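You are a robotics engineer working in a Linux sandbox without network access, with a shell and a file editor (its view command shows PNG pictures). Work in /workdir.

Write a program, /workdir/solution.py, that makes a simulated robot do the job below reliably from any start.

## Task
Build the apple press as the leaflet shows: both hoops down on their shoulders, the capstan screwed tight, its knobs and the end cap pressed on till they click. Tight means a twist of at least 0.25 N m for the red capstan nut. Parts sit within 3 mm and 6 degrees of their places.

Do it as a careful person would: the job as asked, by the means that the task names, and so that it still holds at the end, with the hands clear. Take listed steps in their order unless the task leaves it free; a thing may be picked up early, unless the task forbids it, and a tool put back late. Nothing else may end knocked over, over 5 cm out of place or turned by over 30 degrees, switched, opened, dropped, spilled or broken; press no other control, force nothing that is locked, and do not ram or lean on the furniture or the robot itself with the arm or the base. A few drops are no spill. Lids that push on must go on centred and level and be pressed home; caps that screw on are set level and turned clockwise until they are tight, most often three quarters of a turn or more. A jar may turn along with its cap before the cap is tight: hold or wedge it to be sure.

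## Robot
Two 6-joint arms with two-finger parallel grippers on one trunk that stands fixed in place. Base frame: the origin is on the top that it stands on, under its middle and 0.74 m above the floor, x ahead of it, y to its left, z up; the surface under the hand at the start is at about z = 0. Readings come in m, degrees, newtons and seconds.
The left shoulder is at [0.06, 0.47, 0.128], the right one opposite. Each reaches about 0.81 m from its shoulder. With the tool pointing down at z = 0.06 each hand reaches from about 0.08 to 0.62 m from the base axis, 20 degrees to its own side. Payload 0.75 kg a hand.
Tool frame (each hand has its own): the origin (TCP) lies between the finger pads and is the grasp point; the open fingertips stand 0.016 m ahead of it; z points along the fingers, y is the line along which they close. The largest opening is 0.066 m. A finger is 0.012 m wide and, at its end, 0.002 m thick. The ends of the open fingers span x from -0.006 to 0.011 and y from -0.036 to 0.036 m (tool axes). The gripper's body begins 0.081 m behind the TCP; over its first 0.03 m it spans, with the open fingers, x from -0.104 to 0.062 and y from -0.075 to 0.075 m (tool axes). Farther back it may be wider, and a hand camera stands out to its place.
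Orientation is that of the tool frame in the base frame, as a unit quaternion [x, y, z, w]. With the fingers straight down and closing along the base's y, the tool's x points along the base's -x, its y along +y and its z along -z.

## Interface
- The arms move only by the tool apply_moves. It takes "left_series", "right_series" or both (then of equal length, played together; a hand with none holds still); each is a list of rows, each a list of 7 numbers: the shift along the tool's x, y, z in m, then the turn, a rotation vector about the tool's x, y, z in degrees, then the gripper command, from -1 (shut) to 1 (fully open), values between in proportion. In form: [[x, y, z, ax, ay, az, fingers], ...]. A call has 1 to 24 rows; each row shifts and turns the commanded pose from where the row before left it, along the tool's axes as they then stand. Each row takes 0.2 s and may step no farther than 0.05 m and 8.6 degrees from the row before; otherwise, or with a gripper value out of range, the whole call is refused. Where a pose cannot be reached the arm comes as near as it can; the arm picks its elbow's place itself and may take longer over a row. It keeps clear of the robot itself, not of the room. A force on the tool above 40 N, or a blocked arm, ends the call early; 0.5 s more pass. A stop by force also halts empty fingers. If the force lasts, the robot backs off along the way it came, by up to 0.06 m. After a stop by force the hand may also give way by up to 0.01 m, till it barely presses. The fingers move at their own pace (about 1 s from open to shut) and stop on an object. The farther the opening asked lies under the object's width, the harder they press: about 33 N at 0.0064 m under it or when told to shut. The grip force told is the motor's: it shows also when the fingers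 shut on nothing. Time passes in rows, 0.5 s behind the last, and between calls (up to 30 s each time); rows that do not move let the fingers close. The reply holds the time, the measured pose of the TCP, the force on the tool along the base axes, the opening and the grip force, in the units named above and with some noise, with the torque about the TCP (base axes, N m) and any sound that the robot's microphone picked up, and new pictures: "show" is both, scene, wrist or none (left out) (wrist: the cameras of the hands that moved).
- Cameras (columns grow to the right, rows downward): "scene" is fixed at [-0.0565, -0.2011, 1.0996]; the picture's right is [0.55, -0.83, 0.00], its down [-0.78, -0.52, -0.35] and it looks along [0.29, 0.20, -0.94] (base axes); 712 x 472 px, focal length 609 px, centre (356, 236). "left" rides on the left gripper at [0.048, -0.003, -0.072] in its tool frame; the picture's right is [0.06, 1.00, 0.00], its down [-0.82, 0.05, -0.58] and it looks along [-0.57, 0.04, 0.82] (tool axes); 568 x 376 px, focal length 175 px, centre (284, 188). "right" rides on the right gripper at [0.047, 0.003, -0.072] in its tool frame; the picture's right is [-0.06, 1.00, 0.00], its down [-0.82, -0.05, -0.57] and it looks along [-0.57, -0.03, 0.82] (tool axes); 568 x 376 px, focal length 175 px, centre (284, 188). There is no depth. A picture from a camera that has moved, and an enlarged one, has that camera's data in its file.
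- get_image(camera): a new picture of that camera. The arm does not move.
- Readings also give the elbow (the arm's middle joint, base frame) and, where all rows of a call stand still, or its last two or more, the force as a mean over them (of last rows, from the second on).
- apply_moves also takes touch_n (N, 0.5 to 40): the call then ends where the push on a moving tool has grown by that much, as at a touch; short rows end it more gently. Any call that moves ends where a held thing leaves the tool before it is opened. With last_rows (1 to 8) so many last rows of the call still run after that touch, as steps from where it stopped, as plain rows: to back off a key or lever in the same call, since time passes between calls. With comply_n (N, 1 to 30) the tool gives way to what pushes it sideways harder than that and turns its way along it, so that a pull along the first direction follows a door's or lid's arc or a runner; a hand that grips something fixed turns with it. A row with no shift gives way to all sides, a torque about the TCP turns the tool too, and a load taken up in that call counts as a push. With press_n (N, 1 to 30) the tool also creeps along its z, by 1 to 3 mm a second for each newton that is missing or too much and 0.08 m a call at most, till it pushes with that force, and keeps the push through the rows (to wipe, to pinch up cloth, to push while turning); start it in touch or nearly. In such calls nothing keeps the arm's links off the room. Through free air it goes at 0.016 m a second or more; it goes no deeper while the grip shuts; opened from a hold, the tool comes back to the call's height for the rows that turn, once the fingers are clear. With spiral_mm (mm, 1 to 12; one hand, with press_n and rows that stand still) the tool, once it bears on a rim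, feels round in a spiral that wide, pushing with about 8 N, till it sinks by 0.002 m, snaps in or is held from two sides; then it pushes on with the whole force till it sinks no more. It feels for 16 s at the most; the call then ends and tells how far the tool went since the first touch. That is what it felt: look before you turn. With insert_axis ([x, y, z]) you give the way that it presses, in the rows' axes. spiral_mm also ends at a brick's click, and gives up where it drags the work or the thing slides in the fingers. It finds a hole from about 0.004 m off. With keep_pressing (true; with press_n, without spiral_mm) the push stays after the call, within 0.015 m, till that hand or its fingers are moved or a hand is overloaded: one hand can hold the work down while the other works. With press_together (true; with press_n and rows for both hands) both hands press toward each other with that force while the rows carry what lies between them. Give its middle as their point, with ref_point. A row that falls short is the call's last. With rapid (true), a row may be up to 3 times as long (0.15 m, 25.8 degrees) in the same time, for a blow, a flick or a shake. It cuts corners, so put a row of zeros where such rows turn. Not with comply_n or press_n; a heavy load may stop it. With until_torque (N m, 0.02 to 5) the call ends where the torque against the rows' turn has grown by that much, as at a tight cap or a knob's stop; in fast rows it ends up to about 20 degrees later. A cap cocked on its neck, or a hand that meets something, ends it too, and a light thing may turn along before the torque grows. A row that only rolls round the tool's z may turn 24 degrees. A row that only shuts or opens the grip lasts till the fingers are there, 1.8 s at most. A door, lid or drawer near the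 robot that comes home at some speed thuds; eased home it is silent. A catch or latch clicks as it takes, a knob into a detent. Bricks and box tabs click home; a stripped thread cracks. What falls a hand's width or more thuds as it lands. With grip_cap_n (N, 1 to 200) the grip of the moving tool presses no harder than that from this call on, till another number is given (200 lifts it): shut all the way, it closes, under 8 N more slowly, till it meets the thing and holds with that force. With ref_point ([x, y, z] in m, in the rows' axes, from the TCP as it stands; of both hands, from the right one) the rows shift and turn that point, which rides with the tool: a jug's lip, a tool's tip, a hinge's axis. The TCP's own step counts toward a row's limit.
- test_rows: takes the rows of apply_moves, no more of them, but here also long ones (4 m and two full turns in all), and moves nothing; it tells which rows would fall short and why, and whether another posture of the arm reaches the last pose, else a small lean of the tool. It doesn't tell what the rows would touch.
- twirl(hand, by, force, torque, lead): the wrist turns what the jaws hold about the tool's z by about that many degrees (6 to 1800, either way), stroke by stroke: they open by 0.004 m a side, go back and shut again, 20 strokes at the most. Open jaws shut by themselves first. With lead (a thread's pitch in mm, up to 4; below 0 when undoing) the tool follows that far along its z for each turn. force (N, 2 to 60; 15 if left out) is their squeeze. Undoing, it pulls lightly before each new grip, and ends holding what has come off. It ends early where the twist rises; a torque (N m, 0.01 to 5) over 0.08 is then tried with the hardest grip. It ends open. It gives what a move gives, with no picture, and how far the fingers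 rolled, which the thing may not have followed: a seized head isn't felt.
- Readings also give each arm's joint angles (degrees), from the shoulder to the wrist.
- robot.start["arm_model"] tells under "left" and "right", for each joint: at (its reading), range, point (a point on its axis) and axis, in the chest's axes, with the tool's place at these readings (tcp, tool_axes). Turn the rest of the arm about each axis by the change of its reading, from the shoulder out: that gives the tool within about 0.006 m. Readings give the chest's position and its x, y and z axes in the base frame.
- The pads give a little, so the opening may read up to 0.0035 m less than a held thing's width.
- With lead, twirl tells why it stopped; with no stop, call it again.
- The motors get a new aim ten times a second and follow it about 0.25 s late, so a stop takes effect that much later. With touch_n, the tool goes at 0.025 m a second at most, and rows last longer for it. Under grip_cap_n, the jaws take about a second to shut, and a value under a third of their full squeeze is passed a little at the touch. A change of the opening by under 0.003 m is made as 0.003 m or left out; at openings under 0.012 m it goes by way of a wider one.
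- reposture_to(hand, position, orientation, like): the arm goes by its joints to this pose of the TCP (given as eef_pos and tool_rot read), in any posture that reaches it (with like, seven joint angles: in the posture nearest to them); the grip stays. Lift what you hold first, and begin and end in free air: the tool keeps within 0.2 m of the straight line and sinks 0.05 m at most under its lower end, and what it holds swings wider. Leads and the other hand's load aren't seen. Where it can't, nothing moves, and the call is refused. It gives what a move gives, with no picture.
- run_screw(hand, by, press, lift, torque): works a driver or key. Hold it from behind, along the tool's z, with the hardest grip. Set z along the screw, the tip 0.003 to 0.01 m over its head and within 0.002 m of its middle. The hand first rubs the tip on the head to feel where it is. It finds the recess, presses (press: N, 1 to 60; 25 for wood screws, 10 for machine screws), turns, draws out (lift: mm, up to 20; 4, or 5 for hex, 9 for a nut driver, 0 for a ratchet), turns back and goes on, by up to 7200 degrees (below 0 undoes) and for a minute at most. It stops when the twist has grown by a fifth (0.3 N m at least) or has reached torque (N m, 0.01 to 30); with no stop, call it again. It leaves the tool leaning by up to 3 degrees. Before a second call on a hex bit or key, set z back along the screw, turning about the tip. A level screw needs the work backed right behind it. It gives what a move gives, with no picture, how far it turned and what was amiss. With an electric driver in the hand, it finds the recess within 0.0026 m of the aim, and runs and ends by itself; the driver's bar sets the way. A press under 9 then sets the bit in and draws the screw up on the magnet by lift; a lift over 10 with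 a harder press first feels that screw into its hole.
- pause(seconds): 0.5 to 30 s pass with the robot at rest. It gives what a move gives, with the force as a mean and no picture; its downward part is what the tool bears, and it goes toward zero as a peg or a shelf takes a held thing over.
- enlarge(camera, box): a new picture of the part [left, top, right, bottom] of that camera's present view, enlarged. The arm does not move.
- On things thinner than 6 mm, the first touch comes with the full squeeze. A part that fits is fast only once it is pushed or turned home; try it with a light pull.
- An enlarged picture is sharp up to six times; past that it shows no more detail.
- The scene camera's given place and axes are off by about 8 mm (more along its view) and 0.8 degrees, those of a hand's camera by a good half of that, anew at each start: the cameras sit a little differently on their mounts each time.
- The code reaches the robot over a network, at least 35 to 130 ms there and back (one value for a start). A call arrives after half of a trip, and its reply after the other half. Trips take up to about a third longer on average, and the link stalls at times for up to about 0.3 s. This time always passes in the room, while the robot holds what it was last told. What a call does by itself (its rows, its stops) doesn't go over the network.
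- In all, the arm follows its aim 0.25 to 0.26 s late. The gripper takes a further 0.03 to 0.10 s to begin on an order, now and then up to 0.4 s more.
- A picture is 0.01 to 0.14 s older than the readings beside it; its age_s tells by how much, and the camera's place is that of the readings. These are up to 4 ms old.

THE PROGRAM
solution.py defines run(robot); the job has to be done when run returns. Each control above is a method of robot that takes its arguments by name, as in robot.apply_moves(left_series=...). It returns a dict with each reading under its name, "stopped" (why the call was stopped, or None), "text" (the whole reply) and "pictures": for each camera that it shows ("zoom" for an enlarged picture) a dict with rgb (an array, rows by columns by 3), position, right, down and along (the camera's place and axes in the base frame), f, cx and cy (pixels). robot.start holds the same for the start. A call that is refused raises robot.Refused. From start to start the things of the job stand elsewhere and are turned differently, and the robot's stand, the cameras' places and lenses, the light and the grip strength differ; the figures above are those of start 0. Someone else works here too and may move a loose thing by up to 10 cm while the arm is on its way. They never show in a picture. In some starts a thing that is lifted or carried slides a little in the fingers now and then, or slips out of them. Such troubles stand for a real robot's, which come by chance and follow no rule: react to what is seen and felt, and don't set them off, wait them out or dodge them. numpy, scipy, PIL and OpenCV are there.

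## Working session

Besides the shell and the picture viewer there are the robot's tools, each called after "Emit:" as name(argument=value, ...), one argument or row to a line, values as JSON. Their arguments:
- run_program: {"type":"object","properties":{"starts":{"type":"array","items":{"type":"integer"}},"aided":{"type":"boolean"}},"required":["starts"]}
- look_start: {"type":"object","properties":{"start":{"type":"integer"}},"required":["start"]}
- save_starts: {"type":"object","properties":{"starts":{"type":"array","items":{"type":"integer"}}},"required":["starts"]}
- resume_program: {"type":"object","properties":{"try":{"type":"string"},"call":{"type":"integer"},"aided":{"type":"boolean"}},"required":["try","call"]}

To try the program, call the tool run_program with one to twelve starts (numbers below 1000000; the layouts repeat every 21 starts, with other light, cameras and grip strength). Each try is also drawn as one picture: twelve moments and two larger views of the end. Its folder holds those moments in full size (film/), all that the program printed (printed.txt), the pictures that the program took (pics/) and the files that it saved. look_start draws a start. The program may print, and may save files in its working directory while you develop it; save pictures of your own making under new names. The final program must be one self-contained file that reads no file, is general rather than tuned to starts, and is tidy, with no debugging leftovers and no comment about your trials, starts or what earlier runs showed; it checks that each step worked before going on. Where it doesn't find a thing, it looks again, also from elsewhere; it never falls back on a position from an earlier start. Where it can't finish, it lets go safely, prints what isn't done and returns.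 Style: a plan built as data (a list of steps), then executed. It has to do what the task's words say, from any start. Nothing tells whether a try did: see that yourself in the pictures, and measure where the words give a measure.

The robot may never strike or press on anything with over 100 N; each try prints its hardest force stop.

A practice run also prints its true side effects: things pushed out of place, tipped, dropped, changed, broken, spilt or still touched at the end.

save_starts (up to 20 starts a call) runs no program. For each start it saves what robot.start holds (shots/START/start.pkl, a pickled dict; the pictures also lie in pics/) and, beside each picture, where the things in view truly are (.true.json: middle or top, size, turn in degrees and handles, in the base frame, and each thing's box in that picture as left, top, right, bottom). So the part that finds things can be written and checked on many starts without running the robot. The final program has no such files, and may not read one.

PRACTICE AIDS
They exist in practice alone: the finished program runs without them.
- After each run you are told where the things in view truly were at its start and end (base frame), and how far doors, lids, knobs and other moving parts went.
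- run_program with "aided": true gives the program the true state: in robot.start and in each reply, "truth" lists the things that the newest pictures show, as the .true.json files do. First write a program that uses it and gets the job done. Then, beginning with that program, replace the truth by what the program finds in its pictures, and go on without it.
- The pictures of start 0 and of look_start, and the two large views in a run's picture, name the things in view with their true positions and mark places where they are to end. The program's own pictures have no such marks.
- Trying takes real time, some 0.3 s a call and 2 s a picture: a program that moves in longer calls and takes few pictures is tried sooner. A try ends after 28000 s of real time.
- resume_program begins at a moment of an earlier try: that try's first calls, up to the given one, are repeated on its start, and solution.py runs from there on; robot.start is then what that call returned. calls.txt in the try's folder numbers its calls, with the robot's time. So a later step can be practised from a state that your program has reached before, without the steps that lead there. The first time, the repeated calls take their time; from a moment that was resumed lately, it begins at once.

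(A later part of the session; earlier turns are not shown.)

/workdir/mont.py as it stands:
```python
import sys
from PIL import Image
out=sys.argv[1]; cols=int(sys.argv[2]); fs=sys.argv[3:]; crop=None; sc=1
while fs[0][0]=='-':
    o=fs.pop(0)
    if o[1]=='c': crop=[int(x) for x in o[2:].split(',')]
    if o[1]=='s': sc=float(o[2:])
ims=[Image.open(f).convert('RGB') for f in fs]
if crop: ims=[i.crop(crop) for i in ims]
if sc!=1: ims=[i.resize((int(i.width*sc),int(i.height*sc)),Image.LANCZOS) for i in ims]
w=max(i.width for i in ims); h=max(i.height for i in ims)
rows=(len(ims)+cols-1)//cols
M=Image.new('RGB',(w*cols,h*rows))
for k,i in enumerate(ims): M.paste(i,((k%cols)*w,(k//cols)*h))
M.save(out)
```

```bash
cd /workdir && for s in 0 1 2 3 4 5 6 7 8 9 10 11; do echo "== $s"; grep "PRINT\|cpu" runs/032_start$s/log.txt | cut -c1-150 | head -12; done
```

```text
== 0
393 599s PRINT stave 8: the stave was never where it had been seen
535 688s PRINT stave 8: the stave was never where it had been seen
677 777s PRINT stave 8: the stave was never where it had been seen
819 865s PRINT stave 8: the stave was never where it had been seen
961 954s PRINT stave 8: the stave was never where it had been seen
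1103 1044s PRINT stave 8: the stave was never where it had been seen
1245 1133s PRINT stave 8: the stave was never where it had been seen
1248 1138s PRINT EXC Trouble('gave up at the stave 8')
1248 1138s cpu 184.996558354
== 1
466 672s PRINT black hoop: the black hoop was never where it had been seen
629 770s PRINT black hoop: the black hoop was never where it had been seen
900 1263s PRINT capstan: there is no free way
900 1263s PRINT capstan: there is no free way
900 1263s PRINT capstan: there is no free way
900 1263s PRINT capstan: there is no free way
900 1263s PRINT capstan: there is no free way
900 1263s PRINT capstan: there is no free way
900 1263s PRINT capstan: there is no free way
900 1263s PRINT EXC Trouble('there is no free way')
900 1263s cpu 178.096587428
== 2
620 1151s PRINT capstan: the fingers did not get round the capstan
649 1178s PRINT capstan: the fingers did not get round the capstan
801 1445s PRINT BUILT
804 1450s cpu 146.735577251
== 3
520 968s PRINT capstan: the capstan does not show on the spindle
701 1316s PRINT capstan: the capstan does not show on the spindle
725 1335s PRINT capstan: the capstan does not show on the spindle
972 1747s PRINT end cap: the end cap was never where it had been seen
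1097 1932s PRINT end cap: the end cap was never where it had been seen
1218 2111s PRINT end cap: the end cap was never where it had been seen
1341 2294s PRINT end cap: the end cap was never where it had been seen
1463 2477s PRINT end cap: the end cap was never where it had been seen
1586 2667s PRINT end cap: the end cap was never where it had been seen
1710 2858s PRINT end cap: the end cap was never where it had been seen
1713 2862s PRINT EXC Trouble('gave up at the end cap')
1713 2862s cpu 396.048354185
== 4
724 1425s PRINT BUILT
727 1430s cpu 140.185379253
== 5
666 1295s PRINT unclear end cap 0.2463580106183238 [ 0. -0.  0.]
687 1329s PRINT unclear end cap 0.2625678909698058 [ 0. -0.  0.]
707 1361s PRINT unclear end cap 0.3047184116460448 [ 0.   -0.    0.01]
724 1390s PRINT end cap: the end cap did not click
746 1401s PRINT unclear end cap 0.2601134797764714 [ 0. -0.  0.]
764 1430s PRINT unclear end cap 0.23873099229260197 [ 0. -0.  0.]
784 1462s PRINT unclear end cap 0.29030242001354023 [ 0. -0.  0.]
801 1491s PRINT end cap: the end cap did not click
823 1502s PRINT unclear end cap 0.3047434572918835 [-0.    0.    0.02]
843 1534s PRINT unclear end cap 0.28560454396133506 [0. 0. 0.]
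861 1563s PRINT unclear end cap 0.2825931067559763 [ 0. -0.  0.]
871 1580s PRINT end cap: the end cap did not click
== 6
145 231s PRINT drain plate: the drain plate did not go in
472 832s PRINT lower block: the block slipped out of the fingers
844 1574s PRINT BUILT
847 1579s cpu 169.551333901
== 7
430 576s PRINT black hoop: the black hoop was never where it had been seen
593 677s PRINT black hoop: the black hoop was never where it had been seen
756 776s PRINT black hoop: the black hoop was never where it had been seen
919 876s PRINT black hoop: the black hoop was never where it had been seen
1082 976s PRINT black hoop: the black hoop was never where it had been seen
1245 1076s PRINT black hoop: the black hoop was never where it had been seen
1408 1176s PRINT black hoop: the black hoop was never where it had been seen
1411 1181s PRINT EXC Trouble('gave up at the black hoop')
1411 1181s cpu 345.43145288
== 8
144 265s PRINT drain plate: there is no free way
145 281s PRINT drain plate: there is no place to put the drain plate down
146 284s PRINT drain plate: there is no place to put the drain plate down
147 286s PRINT drain plate: there is no place to put the drain plate down
148 289s PRINT drain plate: there is no place to put the drain plate down
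148 289s PRINT drain plate: there is no place to put the drain plate down
148 289s PRINT drain plate: there is no place to put the drain plate down
148 289s PRINT EXC Trouble('there is no place to put the drain plate down')
148 289s cpu 58.164685205
== 9
516 977s PRINT capstan: there is no free way
516 977s PRINT capstan: there is no free way
516 977s PRINT capstan: there is no free way
516 977s PRINT capstan: there is no free way
516 977s PRINT capstan: there is no free way
516 977s PRINT capstan: there is no free way
516 977s PRINT capstan: there is no free way
516 977s PRINT EXC Trouble('there is no free way')
516 977s cpu 125.763301289
== 10
681 1286s PRINT unclear knob 0.5118338412035396 [ 0. -0. -0.]
683 1289s PRINT first knob: a place is out of reach
799 1466s PRINT BUILT
802 1471s cpu 128.069662686
== 11
117 184s PRINT stave 1: the stave slipped out of the fingers
249 392s PRINT stave 5: the stave slipped out of the fingers
632 1084s PRINT capstan: the fingers did not get round the capstan
637 1093s PRINT capstan: there is no free way
637 1093s PRINT capstan: there is no free way
637 1093s PRINT capstan: there is no free way
637 1093s PRINT capstan: there is no free way
637 1093s PRINT capstan: there is no free way
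637 1093s PRINT capstan: there is no free way
637 1093s PRINT EXC Trouble('there is no free way')
637 1093s cpu 125.914412392
```

```bash
cd /workdir && show(){ awk -v a=$2 -v b=$3 '$1>=a && $1<=b' runs/032_start$1/log.txt | cut -c1-${4:-190}; }; show 11 600 637 | grep -v "^[0-9]* [0-9]*s   apply . n=[12] " | head -80
```

```text
600 1022s gauge capstan 0.52 [ 0.03  0.   -0.04][-0.09  0.03  0.08]
600 1022s sight pan 0.67 tool moved [ 0.17 -0.35 -0.62] [ 0.05  0.09 -0.02] thing [-0.17  0.38] 0.2
601 1024s   apply r n=4  p=[355.6   6.2 203.2] F=[-1.5 -1.  -4.5] T=[ 0.04 -0.07 -0.02] o=30.1 
601 1024s     miss [-1.22  0.62  4.31] q [ 0.25 -0.39 -0.06 -0.31 -0.08  0.35] at [58. 29. 55.  0. 77.  1.]
602 1025s   apply r n=4  p=[356.6   5.6 204.9] F=[ 2.2  3.7 -0.8] T=[-0.05  0.07  0.02] o=30.1 
602 1025s     miss [-2.21  1.24  2.61] q [ 0.2  -0.34  0.15  0.17 -0.24 -0.15] at [58. 29. 55. -0. 77.  2.]
603 1026s   apply r n=4  p=[354.4   7.3 205.1] F=[ 1.1  1.4 -1. ] T=[-0.1   0.03 -0.05] o=30.1 
603 1026s     miss [-0.   -0.34 -0.2 ] q [-0.02  0.01 -0.    0.01  0.09  0.  ] at [58. 29. 55. -0. 77.  2.]
603 1026s line_up None [ 0.23  0.16 32.59] tilt [-0.12  0.32 -0.08] drop 0.0 (0, 0, 0)
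604 1026s gauge capstan 0.52 [-0.    0.    0.02][ 0.    0.   -0.01]
604 1026s sight pan 0.68 tool moved [ 0.13 -0.31  0.03] [ 0.04  0.03 -0.01] thing [-0.03  0.09] 0.1
605 1028s   apply r n=4  p=[354.4   6.8 198.4] F=[-1.8 -3.3 -4.4] T=[0.13 0.01 0.01] o=30.1 
605 1028s     miss [-0.13  0.46  2.55] q [-0.01 -0.21 -0.05  0.14 -0.14 -0.16] at [58. 29. 57. -0. 76.  1.]
606 1029s   apply r n=4  p=[355.8   8.9 206. ] F=[ 1.6  1.9 -0.7] T=[ 0.02  0.03 -0.01] o=30.1 
606 1029s     miss [-1.53 -1.66 -5.04] q [-0.01 -0.23  1.23  0.15 -0.46 -0.16] at [58. 29. 55. -0. 76.  1.]
607 1031s   apply r n=4  p=[355.1   8.2 203.3] F=[-1.9 -3.3 -4.1] T=[ 0.03 -0.04  0.02] o=30.1 
607 1031s     miss [-0.83 -0.94 -2.34] q [-0.03 -0.21  0.75  0.14 -0.35 -0.06] at [58. 29. 56. -0. 76.  1.]
608 1032s   apply r n=4  p=[354.8   9.2 202.6] F=[ 3.   4.  -0.5] T=[-0.05  0.08 -0.02] o=30.1 
608 1032s     miss [-0.53 -1.94 -1.65] q [-0.03 -0.19  0.55 -0.06  0.04 -0.06] at [58. 29. 56.  0. 76.  1.]
608 1032s line_up None [ 2.12  0.54 30.15] tilt [ 0.08 -0.4  -0.02] drop 0.0 (0, 0, 0)
609 1033s   apply r n=3  p=[354.7   8.9 196.4] F=[4.5 8.1 0.6] T=[-0.07  0.07 -0.03] o=30.1 
609 1033s     miss [-0.05 -0.31 -1.51] q [-0.02 -0.06  0.38  0.01 -0.27 -0.02] at [58. 28. 58. -0. 74.  1.]
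610 1038s   apply r n=22  p=[354.9   8.1 192.2] F=[-2.4 -5.  -2.8] T=[ 0.02 -0.04  0.05] o=30.1 
610 1038s     miss [-0.58 -0.81 -0.32] q [-0.01 -0.23  0.43  0.05 -0.16  0.03] at [58. 28. 58. -0. 74.  1.]
610 1038s feel_in True [ 1.01 -0.12 19.82] tilt [-0.06 -0.04  0.04] drop 0.0 (0, 0, 0)
611 1040s   apply r n=4 {'touch_n': 20} p=[354.8   8.  175.4] F=[ 4.6  5.5 -0.1] T=[-0.16  0.02 -0.02] o=30.1 
611 1040s     miss [-0.44 -0.7  -2.11] q [ 0.06 -0.26  0.86 -0.16 -0.68  0.03] at [58. 28. 61.  0. 71.  1.]
611 1040s insert None [0.79 0.03 3.11] tilt [ 0.15  0.08 -0.03] drop 0.0 (0, 0, 0)
613 1043s   apply r n=9  p=[347.8  -3.  223.7] F=[2.2 5.1 1.9] T=[-0.06  0.05  0.03] o=40.3 
613 1043s     miss [-0.67 -2.28 -3.23] q [-0.03  0.08  0.29 -0.11  0.51  0.  ] at [58. 25. 59.  0. 76.  1.]
614 1043s sight pan 0.64 tool moved [ 0.11  0.62 -0.04] [-0.16 -0.01 -0.04] thing [-0.05 -0.23] 0.3
614 1043s examine capstan 0.49 moved [ 0.36 -0.16  0.84][ 0.23  1.3  -0.22] at [  0.32   0.23 147.84][-0.47  1.29 59.78]
615 1046s   apply r n=8  p=[351.  -17.5 213.1] F=[-0.8 -1.1 -0.6] T=[0.05 0.01 0.02] o=45.3 
615 1046s     miss [-1.08  0.48 -2.26] q [ 0.03  0.22  0.04  0.28  0.14 -0.4 ] at [ 52.  17.  74.  15.  62. -28.]
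616 1046s sight pan 0.68 tool moved [-0.18  0.44 -0.03] [-0.29  0.02  0.  ] thing [ 0.08 -0.2 ] -0.0
616 1046s examine capstan 0.53 moved [ 0.32 -0.26 -0.71][-0.18  1.47  0.04] at [  0.38   0.15 147.13][-0.93  1.24 59.82]
617 1048s   apply r n=5  p=[350.6  -7.5 197.5] F=[ 1.3  1.6 -0.4] T=[0.05 0.02 0.01] o=45.3 
617 1048s     miss [ 1.23 -1.16 -2.96] q [-0.14 -0.    0.55 -0.04 -0.51 -0.22] at [ 53.  19.  75.  15.  60. -29.]
618 1049s   apply r n=4  p=[353.1  -9.4 195.6] F=[-0.9 -0.7 -0.6] T=[ 0.04 -0.03  0.  ] o=45.3 
618 1049s     miss [-1.23  0.79 -1.1 ] q [ 0.21  0.    0.2  -0.13 -0.24  0.08] at [ 53.  19.  75.  15.  60. -29.]
619 1052s   apply r n=9 {'touch_n': 20} p=[354.2   5.8 169.9] F=[-0.6 -1.2 -0.6] T=[ 0.07 -0.03  0.05] o=45.3 
619 1052s     miss [ 0.17 -0.94  1.18] q [-0.11 -0.31  0.33  0.18 -0.22 -0.25] at [ 54.  23.  75.  15.  57. -29.]
621 1056s   apply r n=15 {'until_torque': 0.35} p=[354.2   9.4 170.7] F=[-2.8 -9.2  0.1] T=[ 0.14 -0.06  0.1 ] o=31.6 
621 1056s     miss [-0.57 -3.2  -2.71] q [-0.02 -1.48  3.43  0.02 -1.3   1.72] at [ 69.  50.  26. -31. 104.  89.]
623 1059s   apply r n=7  p=[340.1  10.  202.3] F=[-1.2 -3.2 -0.2] T=[ 0.04  0.04 -0.01] o=46.5 
623 1059s     miss [-1.78 -0.84 -8.4 ] q [ 0.2  -2.75  7.2   0.46 -2.99  2.6 ] at [ 70.  53.  14. -32. 111.  86.]
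624 1059s sight pan 0.66 tool moved [-0.37 -1.6   0.02] [ 0.27 -0.   -0.06] thing [0.16 0.77] 0.3
624 1059s examine capstan 0.52 moved [-0.09  0.11  0.4 ][-0.76  0.73 -0.66] at [  0.01   0.14 146.95][ -0.44   0.98 -44.99]
625 1061s   apply r n=24  p=[339.3   9.9 206.1] F=[-0.1  0.7 -2.2] T=[ 0.05 -0.07 -0.06] o=46.5 right hand out of reach, approached as far as the arm can: row 1 (row 1: the arm is stretched;
626 1064s   apply r n=8  p=[327.5  -2.7 182.9] F=[-2.4 -7.9 -2.1] T=[ 0.06 -0.07 -0.04] o=43.7 
626 1064s     miss [ 51.69 -11.51  22.76] q [ -31.49   12.54  -25.71   78.     15.72 -169.5 ] at [ 73.  33.  57. -37.  86.  87.]
627 1064s sight pan 0.74 tool moved [0.49 0.55 0.18] [-0.02 -0.28  0.05] thing [-0.22 -0.29] -0.3
627 1064s examine capstan 0.55 moved [ 0.14  0.43 -0.35][0.1  0.09 1.89] at [  0.4    0.2  146.59][  0.13   0.05 -43.11]
628 1066s   apply r n=24  p=[329.1   5.6 180.9] F=[-2.1 -1.6  2.1] T=[ 0.1  -0.09  0.12] o=44.3 right hand out of reach, approached as far as the arm can: row 4 (row 4: the arm is stretched;
629 1071s   apply r n=24  p=[352.2 -23.3 169.4] F=[2.9 5.3 0.5] T=[ 0.01 -0.01 -0.04] o=43.7 
630 1073s   apply r n=8  p=[351.2 -30.8 177.8] F=[-1.8 -3.5 -2.3] T=[0.   0.06 0.04] o=43.7 
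630 1073s     miss [18.99 24.99 12.36] q [ -6.13  32.42 -55.79  12.4   53.82 -39.95] at [ 49.  13.  90.  28.  47. -44.]
631 1078s   apply r n=23  p=[350.4 -29.9 177.1] F=[-2.4 -2.1 -1.3] T=[ 0.09 -0.03 -0.02] o=43.7 
631 1078s     miss [19.8  24.12 13.07] q [ -6.25  32.22 -55.56  12.49  53.55 -40.25] at [ 49.  14.  90.  28.  47. -44.]
632 1084s   apply r n=23 {'touch_n': 20} p=[353.1 -12.1 152.9] F=[ 2.9  1.5 -0.5] T=[-0.06  0.01  0.07] o=43.7 
632 1084s     miss [ 4.46 18.2  16.48] q [ -5.67  26.73 -47.67  11.45  51.27 -41.63] at [ 50.  18.  89.  29.  44. -45.]
632 1084s PRINT capstan: the fingers did not get round the capstan
632 1084s ===== clearing
633 1087s   apply r n=15  p=[312.2 -32.6 170.5] F=[-1.  -0.2 -1.7] T=[-0.03 -0.03 -0.12] o=43.7 
633 1087s     miss [38.19 -7.67 18.09] q [ -21.08   -0.76   -1.52   59.01   -3.42 -103.86] at [ 69.  12.  92. -31.  52.  59.]
634 1092s   apply r n=24  p=[ -11.2 -307.   253.7] F=[ 0.6  0.2 -3.8] T=[-0.05 -0.03  0.07] o=43.7 right hand out of reach, approached as far as the arm can: row 21 (row 21: joint 6 at its e
635 1093s   apply r n=5  p=[ -11.3 -306.3  254.1] F=[ 0.4 -1.2 -2.8] T=[-0.05 -0.02  0.07] o=43.7 right hand out of reach, approached as far as the arm can: row 1 (row 1: joint 6 at its end 
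635 1093s     miss [ 291.88 -262.37   33.39] q [-130.58    3.16  -10.09   -7.48   -7.25 -175.  ] at [106. -25. 111.   7. 108. 175.]
637 1093s truth [('steel dra', [5.0, -2.0, 35.0], 0), ('black hoo', [5.0, -3.0, 67.0], 0), ('silver ho', [4.0, -3.0, 107.0], 0), ('wooden pr', [5.0, -2.0, 58.0], 0), ('round bee', [5.0, -3.0
637 1093s PRINT capstan: there is no free way
637 1093s ===== clearing
637 1093s PRINT capstan: there is no free way
637 1093s ===== clearing
637 1093s PRINT capstan: there is no free way
637 1093s ===== clearing
637 1093s PRINT capstan: there is no free way
637 1093s ===== clearing
637 1093s PRINT capstan: there is no free way
637 1093s ===== clearing
637 1093s PRINT capstan: there is no free way
```

```bash
cd /workdir && grep -B2 -A2 "repos" runs/032_start4/log.txt | cut -c1-230 | head -30; grep -c repos runs/032_start4/log.txt; grep -c "apply" runs/032_start4/log.txt; grep -l reposture x/*.py | head -20; ls x
```

```text
1 1s   repos l n=0 {'hand': 'left', 'position': [0.341, 0.09, 0.239], 'like': [53.542, 24.119, 0.0, 53.945, 0.077, 101.457, 53.2], 'orientation': [0.003, 1.0, -0.004, 0.002]} p=[340.9  88.6 227.2] F=[ 1.5 -1.   2. ] T=[-0.02  0.03
2 6s   apply l n=22  p=[275.3 571.2 285.7] F=[-1.3 -0.2 -0.5] T=[-0.01 -0.04 -0.02] o=66.0 
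2 6s     miss [ 0.1  -0.75  0.21] q [ 0.01  0.31 -0.29  0.2   0.52  0.1 ] at [-25. -22. 101.  -0. 100.  -0.]
3 7s   repos r n=0 {'hand': 'right', 'position': [0.362, -0.208, 0.238], 'like': [40.951, 7.444, 0.0, 78.73, -0.025, 93.384, 40.7], 'orientation': [-0.002, 1.0, 0.002, 0.003]} p=[ 361.8 -208.1  228.6] F=[1.4 1.  0.4] T=[-0.03  0.0
4 11s   apply r n=17  p=[ 274.9 -569.8  284.7] F=[-1.6 -0.3 -2.4] T=[-0.01 -0.02  0.02] o=66.0 
4 11s     miss [ 0.56 -0.65  1.17] q [-0.32  0.11 -0.31  0.28  0.09 -0.  ] at [-25. -22. 101.  -0. 101.   0.]
--
614 1210s ===== capstan done
614 1210s TAKE right knob [ 99.12 -69.53  10.35][-57.22  72.53  60.51] tool z [-0.14 -0.58 -0.8 ] w 0.0206
615 1215s   repos l n=0 {'hand': 'left', 'position': [0.353, 0.013, 0.169], 'like': [52.974, 50.596, 0.0, 21.512, 12.654, 111.506, -113.206], 'orientation': [0.991, 0.083, -0.105, 0.025]} p=[351.   12.9 155. ] F=[-4.2  4.3 -1.7] T
616 1223s   apply l n=24  p=[389.9 485.9 305. ] F=[3.7 0.5 3.6] T=[-0.02 -0.01 -0.01] o=45.8 
617 1226s   apply l n=11  p=[274.6 571.6 288.3] F=[-0.5  0.  -0.8] T=[-0.05 -0.03 -0.05] o=45.8 
3
518
x/e2.py
dev.py
e1.py
e10.py
e11.py
e12.py
e2.py
e3.py
e4.py
e5.py
e6.py
e7.py
e8.py
e9.py
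logdata.py
play.py
```

```bash
cd /workdir && show(){ awk -v a=$2 -v b=$3 '$1>=a && $1<=b' runs/032_start$1/log.txt | cut -c1-${4:-190}; }; show 3 500 860 | grep "until_t\|examine\|PRINT\|sight\|truth" | cut -c1-200 | awk 'NR%1==0' | sed 's/tool moved/tm/' | tail -75
```

```text
581 1068s sight pan 0.68 tm [ 1.38 -0.52 -1.53] [ 0.29  0.26 -0.01] thing [-0.61  0.23] -0.0
581 1068s examine capstan 0.54 moved [ 0.5  -0.25 -0.61][ 0.76  1.02 -0.89] at [  0.56  -0.03 143.82][ 0.53  1.16 23.1 ]
586 1080s   apply l n=24 {'until_torque': 0.35} p=[363.4  11.9 166.8] F=[-7.6 11.3  1.4] T=[0.24 0.07 0.08] o=30.0 
589 1084s sight pan 0.63 tm [-1.82  0.36 -0.21] [-0.07  0.37 -0.07] thing [ 0.81 -0.1 ] 0.4
589 1084s examine capstan 0.57 moved [-0.66  0.12 -0.1 ][-0.34  0.81 -0.11] at [  0.66   0.15 142.73][   1.01    0.7  -156.37]
592 1094s sight pan 0.68 tm [ 1.99 -0.57 -0.46] [ 0.02 -0.26  0.03] thing [-0.88  0.2 ] -0.3
592 1094s examine capstan 0.53 moved [0.07 0.57 0.92][-0.14 -1.6  -0.45] at [  0.16  -0.55 143.65][  -2.23   -0.27 -156.82]
598 1108s   apply l n=24 {'until_torque': 0.35} p=[363.1  11.8 167.8] F=[-5.6 10.5  0.3] T=[-0.13  0.01  0.09] o=30.2 
601 1111s sight pan 0.65 tm [-1.39  0.14  3.87] [-0.17  0.3  -0.12] thing [0.61 0.05] 0.7
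601 1111s examine capstan 0.60 moved [ 0.94 -0.51 -0.52][ 0.17 -0.74 -0.62] at [  1.06  -0.1  142.13][ 0.32 -0.69 23.04]
604 1121s sight pan 0.44 tm [ 1.93 -1.33  0.01] [0.42 0.25 0.04] thing [-0.86  0.53] -0.4
604 1121s examine capstan 0.51 moved [-0.74 -1.    3.03][ 0.49  1.81 -0.38] at [ -0.29  -1.21 145.16][ 0.12  1.89 22.66]
611 1138s   apply l n=24 {'until_torque': 0.35} p=[363.7  12.7 166.8] F=[-4.1  5.   0.3] T=[-0.11  0.14  0.12] o=30.2 
614 1141s sight pan 0.62 tm [-1.72  1.32 -2.4 ] [-0.42 -0.04 -0.09] thing [ 0.76 -0.53] 0.3
614 1141s examine capstan 0.57 moved [-0.29  0.83 -3.51][ 0.61 -0.06 -0.36] at [  0.6   -0.65 140.66][   0.09   -0.86 -156.8 ]
617 1150s sight pan 0.66 tm [ 1.18 -0.12  1.39] [-0.   -0.66 -0.02] thing [-0.52  0.06] 0.1
617 1150s examine capstan 0.54 moved [-0.42  0.39  0.77][-0.84 -1.17 -1.02] at [  0.54  -0.2  141.43][  -1.84    0.82 -157.81]
624 1166s   apply l n=24 {'until_torque': 0.35} p=[363.3  11.8 166.1] F=[-5.9  9.   1.8] T=[0.32 0.13 0.12] o=30.2 
627 1169s sight pan 0.47 tm [-1.98  1.05 -1.02] [-0.01 -0.16  0.07] thing [ 0.89 -0.58] -0.6
627 1169s examine capstan 0.60 moved [ 0.99 -0.6   0.95][-0.78 -0.8   0.43] at [  1.14  -0.16 141.39][-0.6  -0.95 23.87]
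630 1179s sight pan 0.66 tm [ 1.6  -0.85 -0.35] [ 0.2   0.14 -0.05] thing [-0.71  0.41] 0.2
630 1179s examine capstan 0.54 moved [ 0.02 -0.48 -0.36][ 0.37  1.25 -1.19] at [  0.22  -0.43 141.03][ 0.1   1.3  22.68]
637 1195s   apply l n=24 {'until_torque': 0.35} p=[363.8  11.6 167.5] F=[-8.4 11.6  0.1] T=[-0.09 -0.17  0.09] o=30.2 
640 1198s sight pan 0.66 tm [-1.63  0.25 -1.14] [-0.04  0.34 -0.05] thing [ 0.72 -0.07] 0.2
640 1198s examine capstan 0.57 moved [ 0.04  0.61 -1.37][0.66 0.24 0.1 ] at [  0.2   -0.58 138.66][   0.51   -0.84 -156.95]
643 1207s sight pan 0.68 tm [ 1.74 -0.49  1.49] [-0.11 -0.34 -0.06] thing [-0.77  0.27] 0.3
643 1207s examine capstan 0.53 moved [0.07 0.7  1.51][ 0.13 -1.39 -1.09] at [  0.21  -0.67 140.17][  -1.88   -0.57 -158.03]
649 1222s   apply l n=24 {'until_torque': 0.35} p=[363.6  11.8 163.7] F=[-7.7 11.6  0.6] T=[-0.12 -0.18  0.1 ] o=30.0 
652 1225s sight pan 0.48 tm [-2.05  1.46 -0.3 ] [-0.   -0.63 -0.04] thing [ 0.91 -0.64] 0.0
652 1225s examine capstan 0.55 moved [ 0.98 -0.78  0.4 ][-1.45 -1.03  0.32] at [  1.2   -0.34 139.58][-1.22 -1.3  22.9 ]
655 1234s sight pan 0.67 tm [ 1.55 -1.2   0.14] [ 0.29  0.53 -0.03] thing [-0.69  0.55] 0.1
655 1234s examine capstan 0.53 moved [-0.2  -0.42 -0.01][ 0.49  1.1  -1.05] at [ -0.02  -0.47 139.57][ 0.26  1.18 21.85]
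661 1248s   apply l n=24 {'until_torque': 0.35} p=[362.2  11.2 163.4] F=[-11.2  16.5  -0.1] T=[ 0.   -0.18  0.14] o=30.2 
664 1251s sight pan 0.66 tm [-0.43 -0.4   1.28] [-0.33  0.46  0.02] thing [0.19 0.16] -0.1
664 1251s examine capstan 0.60 moved [-1.28  0.57 -0.41][-0.46  0.96  0.68] at [  1.4   -0.04 138.16][   1.2     0.89 -156.92]
667 1261s sight pan 0.68 tm [ 0.25  0.12 -0.07] [ 0.13 -0.36  0.06] thing [-0.11 -0.12] -0.4
667 1261s examine capstan 0.59 moved [0.22 0.51 0.62][-0.24 -1.73 -0.52] at [ -0.01  -0.56 138.77][  -2.44   -0.15 -157.43]
674 1277s   apply l n=24 {'until_torque': 0.35} p=[362.5  11.1 162.2] F=[-13.1  18.2   3.3] T=[-0.08 -0.11  0.13] o=30.2 
675 1280s   apply l n=16 {'until_torque': 0.35} p=[361.5  10.8 160.8] F=[ 3.2 -3.3  5. ] T=[ 0.08  0.08 -0.1 ] o=30.2 stopped in row 11 (left hand): the torque grew by the amount asked; the 
697 1306s sight pan 0.44 tm [-1.19 -0.12 -1.52] [0.12 0.11 0.  ] thing [0.53 0.06] 0.0
697 1306s examine capstan 0.37 moved [-0.06 -0.43 -0.94][-0.38  0.58 83.03] at [ -0.06  -0.43 136.72][-0.38  0.58 83.63]
701 1316s sight pan 0.32 tm [0. 0. 0.] [ 0. -0. -0.] thing [0. 0.] 0.0
701 1316s examine capstan 0.19 moved [ 2.36  2.57 -2.24][ 0.24  0.26 -3.62] at [ -2.29   2.63 134.76][ 0.    0.38 80.01]
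701 1316s PRINT capstan: the capstan does not show on the spindle
704 1322s truth [('steel dra', [7.0, -3.0, 35.0], 0), ('black hoo', [7.0, -2.0, 67.0], 0), ('silver ho', [8.0, -2.0, 107.0], 0), ('wooden pr', [6.0, -3.0, 58.0], 0), ('round bee', [8.0, -3.0
723 1329s sight pan 0.71 tm [ 1.15 -0.69  1.08] [0.31 0.23 0.01] thing [-0.52  0.39] 0.5
723 1329s examine capstan 0.72 moved [ 0.08 -0.43  0.  ][ -0.19   0.04 -54.32] at [  0.43   0.04 137.  ][-0.16 -0.1  29.31]
725 1335s sight pan 0.19 tm [0. 0. 0.] [0. 0. 0.] thing [0. 0.] 0.0
725 1335s examine capstan 0.19 moved [ 0.46 -3.52 -0.01][ 0.72  0.26 -3.87] at [  2.13  -2.84 136.99][ 0.64  0.44 25.44]
725 1335s PRINT capstan: the capstan does not show on the spindle
728 1341s truth [('steel dra', [7.0, -4.0, 35.0], 0), ('black hoo', [7.0, -3.0, 67.0], 0), ('silver ho', [8.0, -3.0, 107.0], 0), ('wooden pr', [6.0, -4.0, 58.0], 0), ('round bee', [8.0, -4.0
747 1348s sight pan 0.71 tm [ 0.34 -0.9   1.55] [ 0.28  0.25 -0.03] thing [-0.15  0.41] 0.1
747 1348s examine capstan 0.71 moved [ 0.22 -0.25 -0.04][-0.14  0.28 -0.34] at [  0.31  -0.11 136.96][-0.21  0.24 28.98]
749 1354s sight pan 0.17 tm [0. 0. 0.] [0. 0. 0.] thing [0. 0.] 0.0
749 1354s examine capstan 0.47 moved [ 0.33 -5.17  3.7 ][ 1.11 -0.54 -0.67] at [  2.8   -4.36 140.7 ][ 1.22 -0.25 28.31]
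756 1367s   apply l n=24 {'until_torque': 0.35} p=[369.4  15.7 163.8] F=[ 4.7 -5.8  5.7] T=[ 0.24  0.12 -0.27] o=30.2 stopped in row 5 (left hand): the torque grew by the amount asked; the c
778 1394s sight pan 0.22 tm [0. 0. 0.] [0. 0. 0.] thing [0. 0.] 0.0
778 1394s examine capstan 0.44 moved [ 4.29 -3.83 -0.98][-0.58  0.91 41.08] at [  2.85  -5.   139.45][-0.42  0.98 22.57]
783 1408s sight knob 0.69 tm [ 0.31  0.16 -1.09] [-0.29  0.32  0.07] thing [-0.31 -0.16] -0.0
791 1425s sight capstan 0.52 tm [0.29 1.33 0.8 ] [ 0.15 -1.28  0.11] thing [-0.29 -1.33] -0.3
793 1427s sight capstan 0.52 tm [-0.55  0.1   0.86] [-0.14 -0.18  0.01] thing [ 0.14 -0.03] 0.1
802 1443s sight pan 0.65 tm [-0.71  1.08 -0.79] [ 0.09  0.43 -0.  ] thing [ 0.31 -0.37] 0.6
802 1443s examine knob 0.72 moved [ 0.31  1.43 -0.53][-0.36  0.7   1.04] at [-48.31 -19.65 154.82][-0.41  0.67  8.33]
804 1448s sight pan 0.57 tm [ 0.62 -1.29 -0.37] [ 0.28  1.22 -0.01] thing [-0.27  0.52] -0.3
804 1448s examine knob 0.53 moved [ 1.2  -0.08  0.45][ 1.19  1.15 -0.4 ] at [-47.24 -21.04 155.8 ][1.12 1.22 6.89]
815 1468s sight knob 0.68 tm [-0.1   0.19 -0.55] [-0.86 -0.08  0.3 ] thing [ 0.1  -0.19] -0.0
825 1491s sight capstan 0.44 tm [-1.34  0.06  3.55] [0.18 0.51 0.01] thing [ 1.34 -0.06] -0.3
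827 1493s sight capstan 0.49 tm [-0.58 -0.65 -0.63] [ 0.36 -0.01  0.  ] thing [0.15 0.16] 0.1
834 1506s sight capstan 0.45 tm [-0.54  0.14  0.5 ] [ 0.4   0.03 -0.02] thing [ 0.13 -0.04] 0.0
843 1522s sight capstan 0.44 tm [-0.41  0.27  3.26] [ 0.1   0.51 -0.  ] thing [ 0.41 -0.27] -0.1
845 1523s sight capstan 0.47 tm [-0.8  -0.85 -0.03] [ 0.55 -0.1   0.  ] thing [0.2  0.21] 0.1
855 1540s sight pan 0.55 tm [-0.   -0.3   0.92] [0.77 0.33 0.02] thing [0.   0.14] 0.0
855 1540s examine knob 0.58 moved [-0.3  -0.54  2.17][ 0.07 -0.95 -0.67] at [ 50.52  17.54 157.53][ 0.5  -0.85 51.39]
858 1548s sight pan 0.49 tm [ 0.98  0.25 -1.87] [0.12 0.37 0.34] thing [-0.42 -0.47] -2.0
858 1548s examine knob 0.68 moved [-0.4   0.74  1.57][ 2.56 -0.47 -0.05] at [ 49.45  18.24 156.92][ 2.6   0.73 52.01]
```

```bash
cd /workdir && cat cal.py; grep -h "sight end cap\|gauge end cap\|examine end cap" runs/032_start{2,4,5,6,10}/log.txt | cut -c1-150 | head -40; grep "TAKE.*end cap" runs/032_start*/log.txt | cut -c1-150 | awk -F: '!s[$1]++'
```

```text
import os; os.environ['OMP_NUM_THREADS']='1'; os.environ['OPENBLAS_NUM_THREADS']='1'
import glob
for f in sorted(glob.glob('/workdir/src/[0-9]*.py')): exec(compile(open(f).read(),f,'exec'))
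import pickle,time
np.set_printoptions(precision=3,suppress=True,linewidth=200)
def draw(pic,items,scale=1,blockers=()):
    im=cv2.resize(pic.rgb,None,fx=scale,fy=scale,interpolation=cv2.INTER_CUBIC)
    for mesh,pose in items:
        o=Outline(pic,mesh,pose,blockers,3,most=1500); _,_,m=o.match(np.zeros(len(o.pixels)),1.2)
        for p,k in zip(o.pixels,m):
            u,v=np.round((p+0.5)*scale-0.5).astype(int); im[v:v+1+(scale>1),u:u+1+(scale>1)]=(0,255,0) if k>0.3 else (0,120,255)
    return im
def grid(ims,cols,name='/workdir/pics/m.png'):
    h=max(i.shape[0] for i in ims); w=max(i.shape[1] for i in ims); rows=-(-len(ims)//cols)
    M=np.zeros((rows*h,cols*w,3),np.uint8)
    for k,i in enumerate(ims): M[k//cols*h:k//cols*h+i.shape[0],k%cols*w:k%cols*w+i.shape[1]]=i
    cv2.imwrite(name,M[...,::-1])
def tcp(r,h): return frame(Rotation.from_quat(r[h+'_tool_rot']).as_matrix(),r[h+'_eef_pos'])
def shape_fit(make,P,free,views,reaches=(8,5,3,3),sig=2.0,verbose=True):
    """views: dict(pic,pose(model in camera),prior(6),blockers). joint GN over shape+poses"""
    P=dict(P); P0=dict(P)
    for v in views: v.setdefault('x',np.zeros(6))
    for reach in reaches:
        mesh=make(P); dV=np.stack([(make({**P,k:P[k]+0.01}).points-mesh.points)/0.01 for k in free],-1)
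        O=[]
        for v in views:
            T=v['pose']@twist(v['x']); o=Outline(v['pic'],mesh,T,v.get('blockers',()),reach)
            Jx=np.stack([o.moved(v['pose']@twist(v['x']+1e-5*e)) for e in np.eye(6)],1)/1e-5
            dP=dV[o.ends[:,0]]*(1-o.share[...,None])+dV[o.ends[:,1]]*o.share[...,None]
            Js=np.stack([((v['pic'].pixels(carry(T,o.points+0.01*dP[...,k]))-o.pixels)*o.across).sum(1)/0.01 for k in range(len(free))],1)
            O.append((o,Jx,Js,np.zeros(6)))
        ds=np.zeros(len(free)); s0=np.array([P[k]-P0[k] for k in free])
        for spread in np.geomspace(reach/2,max(0.7,reach/8),12):
            H=np.eye(len(free))/sig**2; g=-(s0+ds)/sig**2; keep=[]
            for v,(o,Jx,Js,dx) in zip(views,O):
                now=Jx@dx+Js@ds; t,w,m=o.match(now,spread); w=w/(1+spread)**2; F=np.diag(1/np.array(v['prior'])**2)
                A=(Jx.T*w)@Jx+F; B=(Jx.T*w)@Js; a=(Jx.T*w)@(t-now)-F@(v['x']+dx)
                H+=(Js.T*w)@Js-B.T@np.linalg.solve(A,B); g+=(Js.T*w)@(t-now)-B.T@np.linalg.solve(A,a); keep.append((A,B,a))
                v['score']=m@o.worth/max(o.worth.sum(),1e-9)
            d=np.linalg.solve(H,g); ds+=d
            for (A,B,a),(o,Jx,Js,dx) in zip(keep,O): dx+=np.linalg.solve(A,a-B@d)
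        for k,d in zip(free,ds): P[k]+=d
        for v,o in zip(views,O): v['x']=v['x']+o[3]
        if verbose: print(reach,'score %.3f'%np.mean([v['score'] for v in views]))
    sd=np.sqrt(np.diag(np.linalg.inv(H)))
    print({k:round(float(P[k]),2) for k in P}); print('sd',dict(zip(free,sd.round(2).tolist())))
    for v in views: v['fit']=v['pose']@twist(v['x'])
    return P
def stitch(tiles):
    M=np.vstack([np.hstack([tiles[i*4+j]['rgb'] for i in range(4)]) for j in range(4)])
    return dict(tiles[0],rgb=M)
class Rb:
    def __init__(s,start): s.start=start
771 1391s sight end cap 0.58 tool moved [-0.37 -0.9   2.18] [-0.17 -0.09 -0.14] thing [0.37 0.9 ] 0.0
777 1400s gauge end cap 0.41 [-1.02  0.05  1.33][-0.35  7.09 -0.47]
779 1405s gauge end cap 0.67 [-0.22 -0.03  0.52][ 0.02  0.58 -0.02]
781 1406s gauge end cap 0.67 [-0.02 -0.    0.01][ 0.    0.03 -0.  ]
791 1422s examine end cap 0.68 moved [ 1.41 -0.41  2.68][ 0.31  2.29 -0.07] at [  0.41   1.41 162.68][-1.55  2.05 89.91]
795 1434s examine end cap 0.54 moved [ 2.78 -2.66  1.29][-1.39  0.66  0.25] at [  2.66   2.78 161.29][-1.62 -0.58 90.25]
686 1360s sight end cap 0.69 tool moved [-0.23  0.53  1.38] [ 0.   -0.34  0.21] thing [ 0.23 -0.53] -0.0
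693 1372s gauge end cap 0.38 [ 0.45 -0.1  -0.82][ -0.32 -12.89  -0.32]
695 1377s gauge end cap 0.66 [-0.35  0.05  0.33][0.01 0.08 0.  ]
697 1379s gauge end cap 0.66 [-0.01  0.    0.01][0.   0.01 0.  ]
705 1393s gauge end cap 0.68 [-0.    0.    0.02][0. 0. 0.]
713 1407s examine end cap 0.69 moved [ 0.85 -0.68  0.96][ 0.56 -0.38  0.38] at [ -0.17  -1.08 160.96][  0.31  -0.64 -59.62]
715 1410s examine end cap 0.69 moved [ 0.82 -0.6   0.99][ 0.49 -1.05  0.25] at [ -0.11  -1.01 160.99][ -0.11  -1.21 -59.74]
640 1249s sight end cap 0.59 tool moved [-0.44 -0.43  1.38] [-0.28  0.07  0.  ] thing [0.44 0.43] -0.0
646 1258s gauge end cap 0.37 [-2.28 -0.08  4.07][ 0.03 -5.01 -0.4 ]
648 1263s gauge end cap 0.58 [-0.   -0.06  0.2 ][0.01 0.19 0.02]
652 1268s gauge end cap 0.61 [ 0.01 -0.    0.01][0.   0.01 0.  ]
662 1284s examine end cap 0.18 moved [0.44 0.72 1.81][-0.2   0.15  0.02] at [ -0.2    0.82 161.81][-0.24  0.06 45.02]
666 1295s examine end cap 0.25 moved [ 0.24 -0.63  2.2 ][ 0.31  0.21 -0.04] at [  0.61  -0.28 162.2 ][ 0.21  0.32 44.96]
668 1298s examine end cap 0.17 moved [0.72 1.41 0.84][ 0.69 -0.13  0.28] at [ -0.49   1.5  160.84][ 0.7   0.15 45.28]
685 1325s examine end cap 0.23 moved [ 0.76 -2.28  2.97][ 0.15 -0.15 -0.24] at [  2.14  -1.07 162.97][ 0.2  -0.08 44.76]
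687 1329s examine end cap 0.26 moved [ 0.61 -0.71  2.14][ 0.29  0.18 -0.14] at [  0.93  -0.07 162.14][ 0.21  0.29 44.86]
689 1332s examine end cap 0.23 moved [-0.5   0.08  0.33][ 0.62 -0.64  0.19] at [ -0.41  -0.3  160.33][ 0.83 -0.36 45.19]
705 1358s examine end cap 0.23 moved [1.09 2.65 0.59][-0.6   0.7   0.02] at [ -1.11   2.64 160.59][-0.84  0.43 45.02]
707 1361s examine end cap 0.30 moved [-0.15 -0.69 14.83][ 0.5  -0.2   0.03] at [  0.38  -0.59 174.83][ 0.56  0.01 45.03]
709 1364s examine end cap 0.21 moved [-0.82 -1.08  3.49][ 0.33 -0.63 -0.57] at [  0.18  -1.34 163.49][ 0.57 -0.47 44.43]
746 1401s examine end cap 0.26 moved [ 0.54 -0.68  2.28][0.2  0.3  0.18] at [  0.87  -0.1  162.28][ 0.07  0.36 45.18]
748 1405s examine end cap 0.17 moved [1.04 2.54 1.07][-0.16  0.52  0.34] at [ -1.06   2.53 161.07][-0.36  0.43 45.33]
762 1427s examine end cap 0.24 moved [-0.14 -2.52  1.99][-0.1   0.03 -0.21] at [  1.68  -1.88 161.99][-0.11 -0.02 44.79]
764 1430s examine end cap 0.23 moved [-1.39 -0.07  0.47][-0.09 -0.36  0.36] at [ -0.93  -1.03 160.47][ 0.06 -0.38 45.36]
766 1434s examine end cap 0.21 moved [1.23 3.3  1.43][-0.42  0.76  0.43] at [ -1.46   3.2  161.43][-0.7   0.56 45.43]
782 1459s examine end cap 0.29 moved [ 0.53 -2.25  3.24][ 0.43 -0.07 -0.26] at [  1.97  -1.22 163.24][ 0.43  0.11 44.74]
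784 1462s examine end cap 0.25 moved [-0.36 -0.47  2.08][ 0.07 -0.04  0.02] at [  0.08  -0.59 162.08][ 0.08 -0.01 45.02]
786 1466s examine end cap 0.21 moved [0.94 2.27 1.01][0.27 0.53 0.6 ] at [ -0.94   2.27 161.01][ 0.05  0.61 45.6 ]
823 1502s examine end cap 0.30 moved [-0.19  0.26 23.18][-0.2   0.06 -0.39] at [ -0.32   0.05 183.18][-0.22 -0.03 44.61]
825 1505s examine end cap 0.20 moved [ 0.06 -1.46  3.76][0.98 0.09 0.19] at [  1.07  -0.99 163.76][ 0.89  0.47 45.19]
841 1531s examine end cap 0.24 moved [-0.42 -1.58  2.61][0.11 0.11 0.29] at [  0.82  -1.41 162.61][ 0.07  0.15 45.29]
843 1534s examine end cap 0.29 moved [ 0.97 -0.74  2.36][ 0.28  0.53 -0.14] at [  1.21   0.16 162.36][ 0.06  0.62 44.86]
845 1537s examine end cap 0.19 moved [1.42 3.   1.08][-0.58  0.71  0.39] at [ -1.12   3.13 161.08][-0.83  0.45 45.39]
859 1560s examine end cap 0.26 moved [ 0.3  -2.25  2.79][ 0.18 -0.05 -0.23] at [  1.8   -1.38 162.79][ 0.19  0.02 44.77]
runs/032_start10/log.txt:749 1380s TAKE left end cap [ 267.04 -101.71    0.  ][  0.     0.   -71.01] tool z [ 0.06 -0.16 -0.98] w 0.020800000000000003
runs/032_start2/log.txt:767 1378s TAKE right end cap [ 500.44 -146.97    0.  ][ 0.    0.   90.17] tool z [-0.    0.5  -0.87] w 0.020800000000000003
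runs/032_start3/log.txt:866 1561s TAKE left end cap [189.84   1.01   0.  ][  0.     0.   -89.59] tool z [ 0.   -0.17 -0.98] w 0.020800000000000003
runs/032_start4/log.txt:683 1354s TAKE left end cap [ 207.54 -127.73    0.  ][ -0.    -0.   -90.98] tool z [-0.01 -0.34 -0.94] w 0.020800000000000003
runs/032_start5/log.txt:635 1235s TAKE right end cap [494.94 -18.69   0.  ][ 0.    0.   60.07] tool z [ 0.25  0.43 -0.87] w 0.020800000000000003
runs/032_start6/log.txt:810 1515s TAKE right end cap [  65.   -175.91    0.  ][ 0.    0.   87.62] tool z [ 0.  0. -1.] w 0.020800000000000003
```

```bash
cd /workdir && python3 mont.py pics/m.png 3 -s0.7 runs/032_start5/dbg/0640_sight.jpg runs/032_start5/dbg/0646_gauge.jpg runs/032_start5/dbg/0652_sight.jpg runs/032_start4/dbg/0686_sight.jpg runs/032_start4/dbg/0693_gauge.jpg runs/032_start4/dbg/0713_examine.jpg; awk '$1>=640 && $1<=662' runs/032_start5/log.txt | cut -c1-170 | grep -v "miss"
```

```text
640 1249s sight end cap 0.59 tool moved [-0.44 -0.43  1.38] [-0.28  0.07  0.  ] thing [0.44 0.43] -0.0
641 1250s   apply r n=5  p=[494.1 -44.9  46. ] F=[-2.2 -3.  -1.5] T=[ 0.04 -0.05 -0.04] o=35.2 
642 1252s   apply r n=4  p=[497.  -43.   50.1] F=[-3.5 -3.5 -0.4] T=[ 0.05 -0.05  0.03] o=35.2 
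643 1254s   apply r n=9 {'touch_n': 20} p=[503.7 -29.9  25.5] F=[ 2.5  2.2 -0.7] T=[-0.08  0.08  0.01] o=35.2 
644 1256s   apply r n=1  p=[504.  -30.3  25.4] F=[0.49 0.84 0.16] T=[ 0.03 -0.09  0.  ] o=19.9 
645 1258s   apply r n=9  p=[502.1 -30.9  58.3] F=[-1.9 -1.5 -1.5] T=[ 0.   -0.05  0.01] o=19.9 
646 1258s gauge end cap 0.37 [-2.28 -0.08  4.07][ 0.03 -5.01 -0.4 ]
647 1263s   apply r n=19  p=[349.4  52.  210.8] F=[1.8 3.3 0.2] T=[-0.06  0.04 -0.04] o=19.9 
648 1263s gauge end cap 0.58 [-0.   -0.06  0.2 ][0.01 0.19 0.02]
648 1263s sight pan 0.61 tool moved [-0.32 -0.54 -0.46] [-0.09  0.23 -0.08] thing [0.32 0.64] 0.5
649 1265s   apply r n=4  p=[353.8  54.3 205.3] F=[2.5 6.4 2.1] T=[-0.04  0.03 -0.07] o=19.9 
650 1267s   apply r n=4  p=[353.3  51.2 208.9] F=[3.1 5.6 1.8] T=[-0.06  0.03 -0.05] o=19.9 
651 1268s   apply r n=4  p=[353.5  51.8 206.7] F=[2.4 5.  2.4] T=[-0.09  0.01  0.  ] o=19.9 
651 1268s line_up None [-1.61 -0.36 19.04] tilt [-0.06 -0.25  0.29] drop 0.0 (0, 0, 0)
652 1268s gauge end cap 0.61 [ 0.01 -0.    0.01][0.   0.01 0.  ]
652 1268s sight pan 0.62 tool moved [ 0.19  0.11 -0.07] [ 0.   -0.01  0.03] thing [-0.05 -0.06] -0.2
653 1270s   apply r n=4  p=[354.4  51.8 199.2] F=[2.6 5.9 2.6] T=[-0.09  0.   -0.04] o=19.9 
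654 1271s   apply r n=4  p=[353.2  51.5 196. ] F=[3.4 6.5 1. ] T=[-0.09  0.04  0.03] o=19.9 
655 1272s   apply r n=4  p=[353.4  51.6 195.8] F=[ 2.1  2.1 -0.3] T=[ 0.05  0.01 -0.01] o=19.9 
656 1274s   apply r n=4  p=[352.4  51.1 198.1] F=[-2.4 -5.  -2.9] T=[ 0.04 -0.02  0.01] o=19.9 
656 1274s line_up None [-3.05 -0.24 10.35] tilt [-0.25  0.81  0.14] drop 0.0 (0, 0, 0)
657 1274s   apply r n=1  p=[352.9  51.7 196. ] F=[-3.  -6.4 -0.8] T=[ 0.06 -0.02 -0.01] o=19.9 
658 1279s   apply r n=22  p=[352.7  52.8 195.7] F=[-4.  -8.2  0.1] T=[-0.07  0.08 -0.04] o=19.9 
658 1279s feel_in True [-1.37  0.97  8.02] tilt [ 0.03 -0.07  0.08] drop 0.0 (0, 0, 0)
659 1280s   apply r n=2 {'touch_n': 20} p=[354.   54.2 195.3] F=[-3.8 -5.5  5.9] T=[ 0.03 -0.06  0.02] o=19.9 
659 1280s insert None [0.74 1.12 7.69] tilt [ 0.08 -0.67  0.16] drop 0.0 (0, 0, 0)
660 1281s   apply r n=1  p=[353.6  53.7 185.2] F=[-0.65 -1.12  2.36] T=[-0.08  0.01  0.03] o=29.9 
661 1284s   apply r n=9  p=[338.2  38.5 225.7] F=[1.4 5.  1.2] T=[-0.04  0.01  0.  ] o=29.9 
662 1284s sight pan 0.75 tool moved [0.37 0.23 0.45] [-0.18  0.2   0.07] thing [-0.16 -0.19] -0.5
662 1284s examine end cap 0.18 moved [0.44 0.72 1.81][-0.2   0.15  0.02] at [ -0.2    0.82 161.81][-0.24  0.06 45.02]
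```

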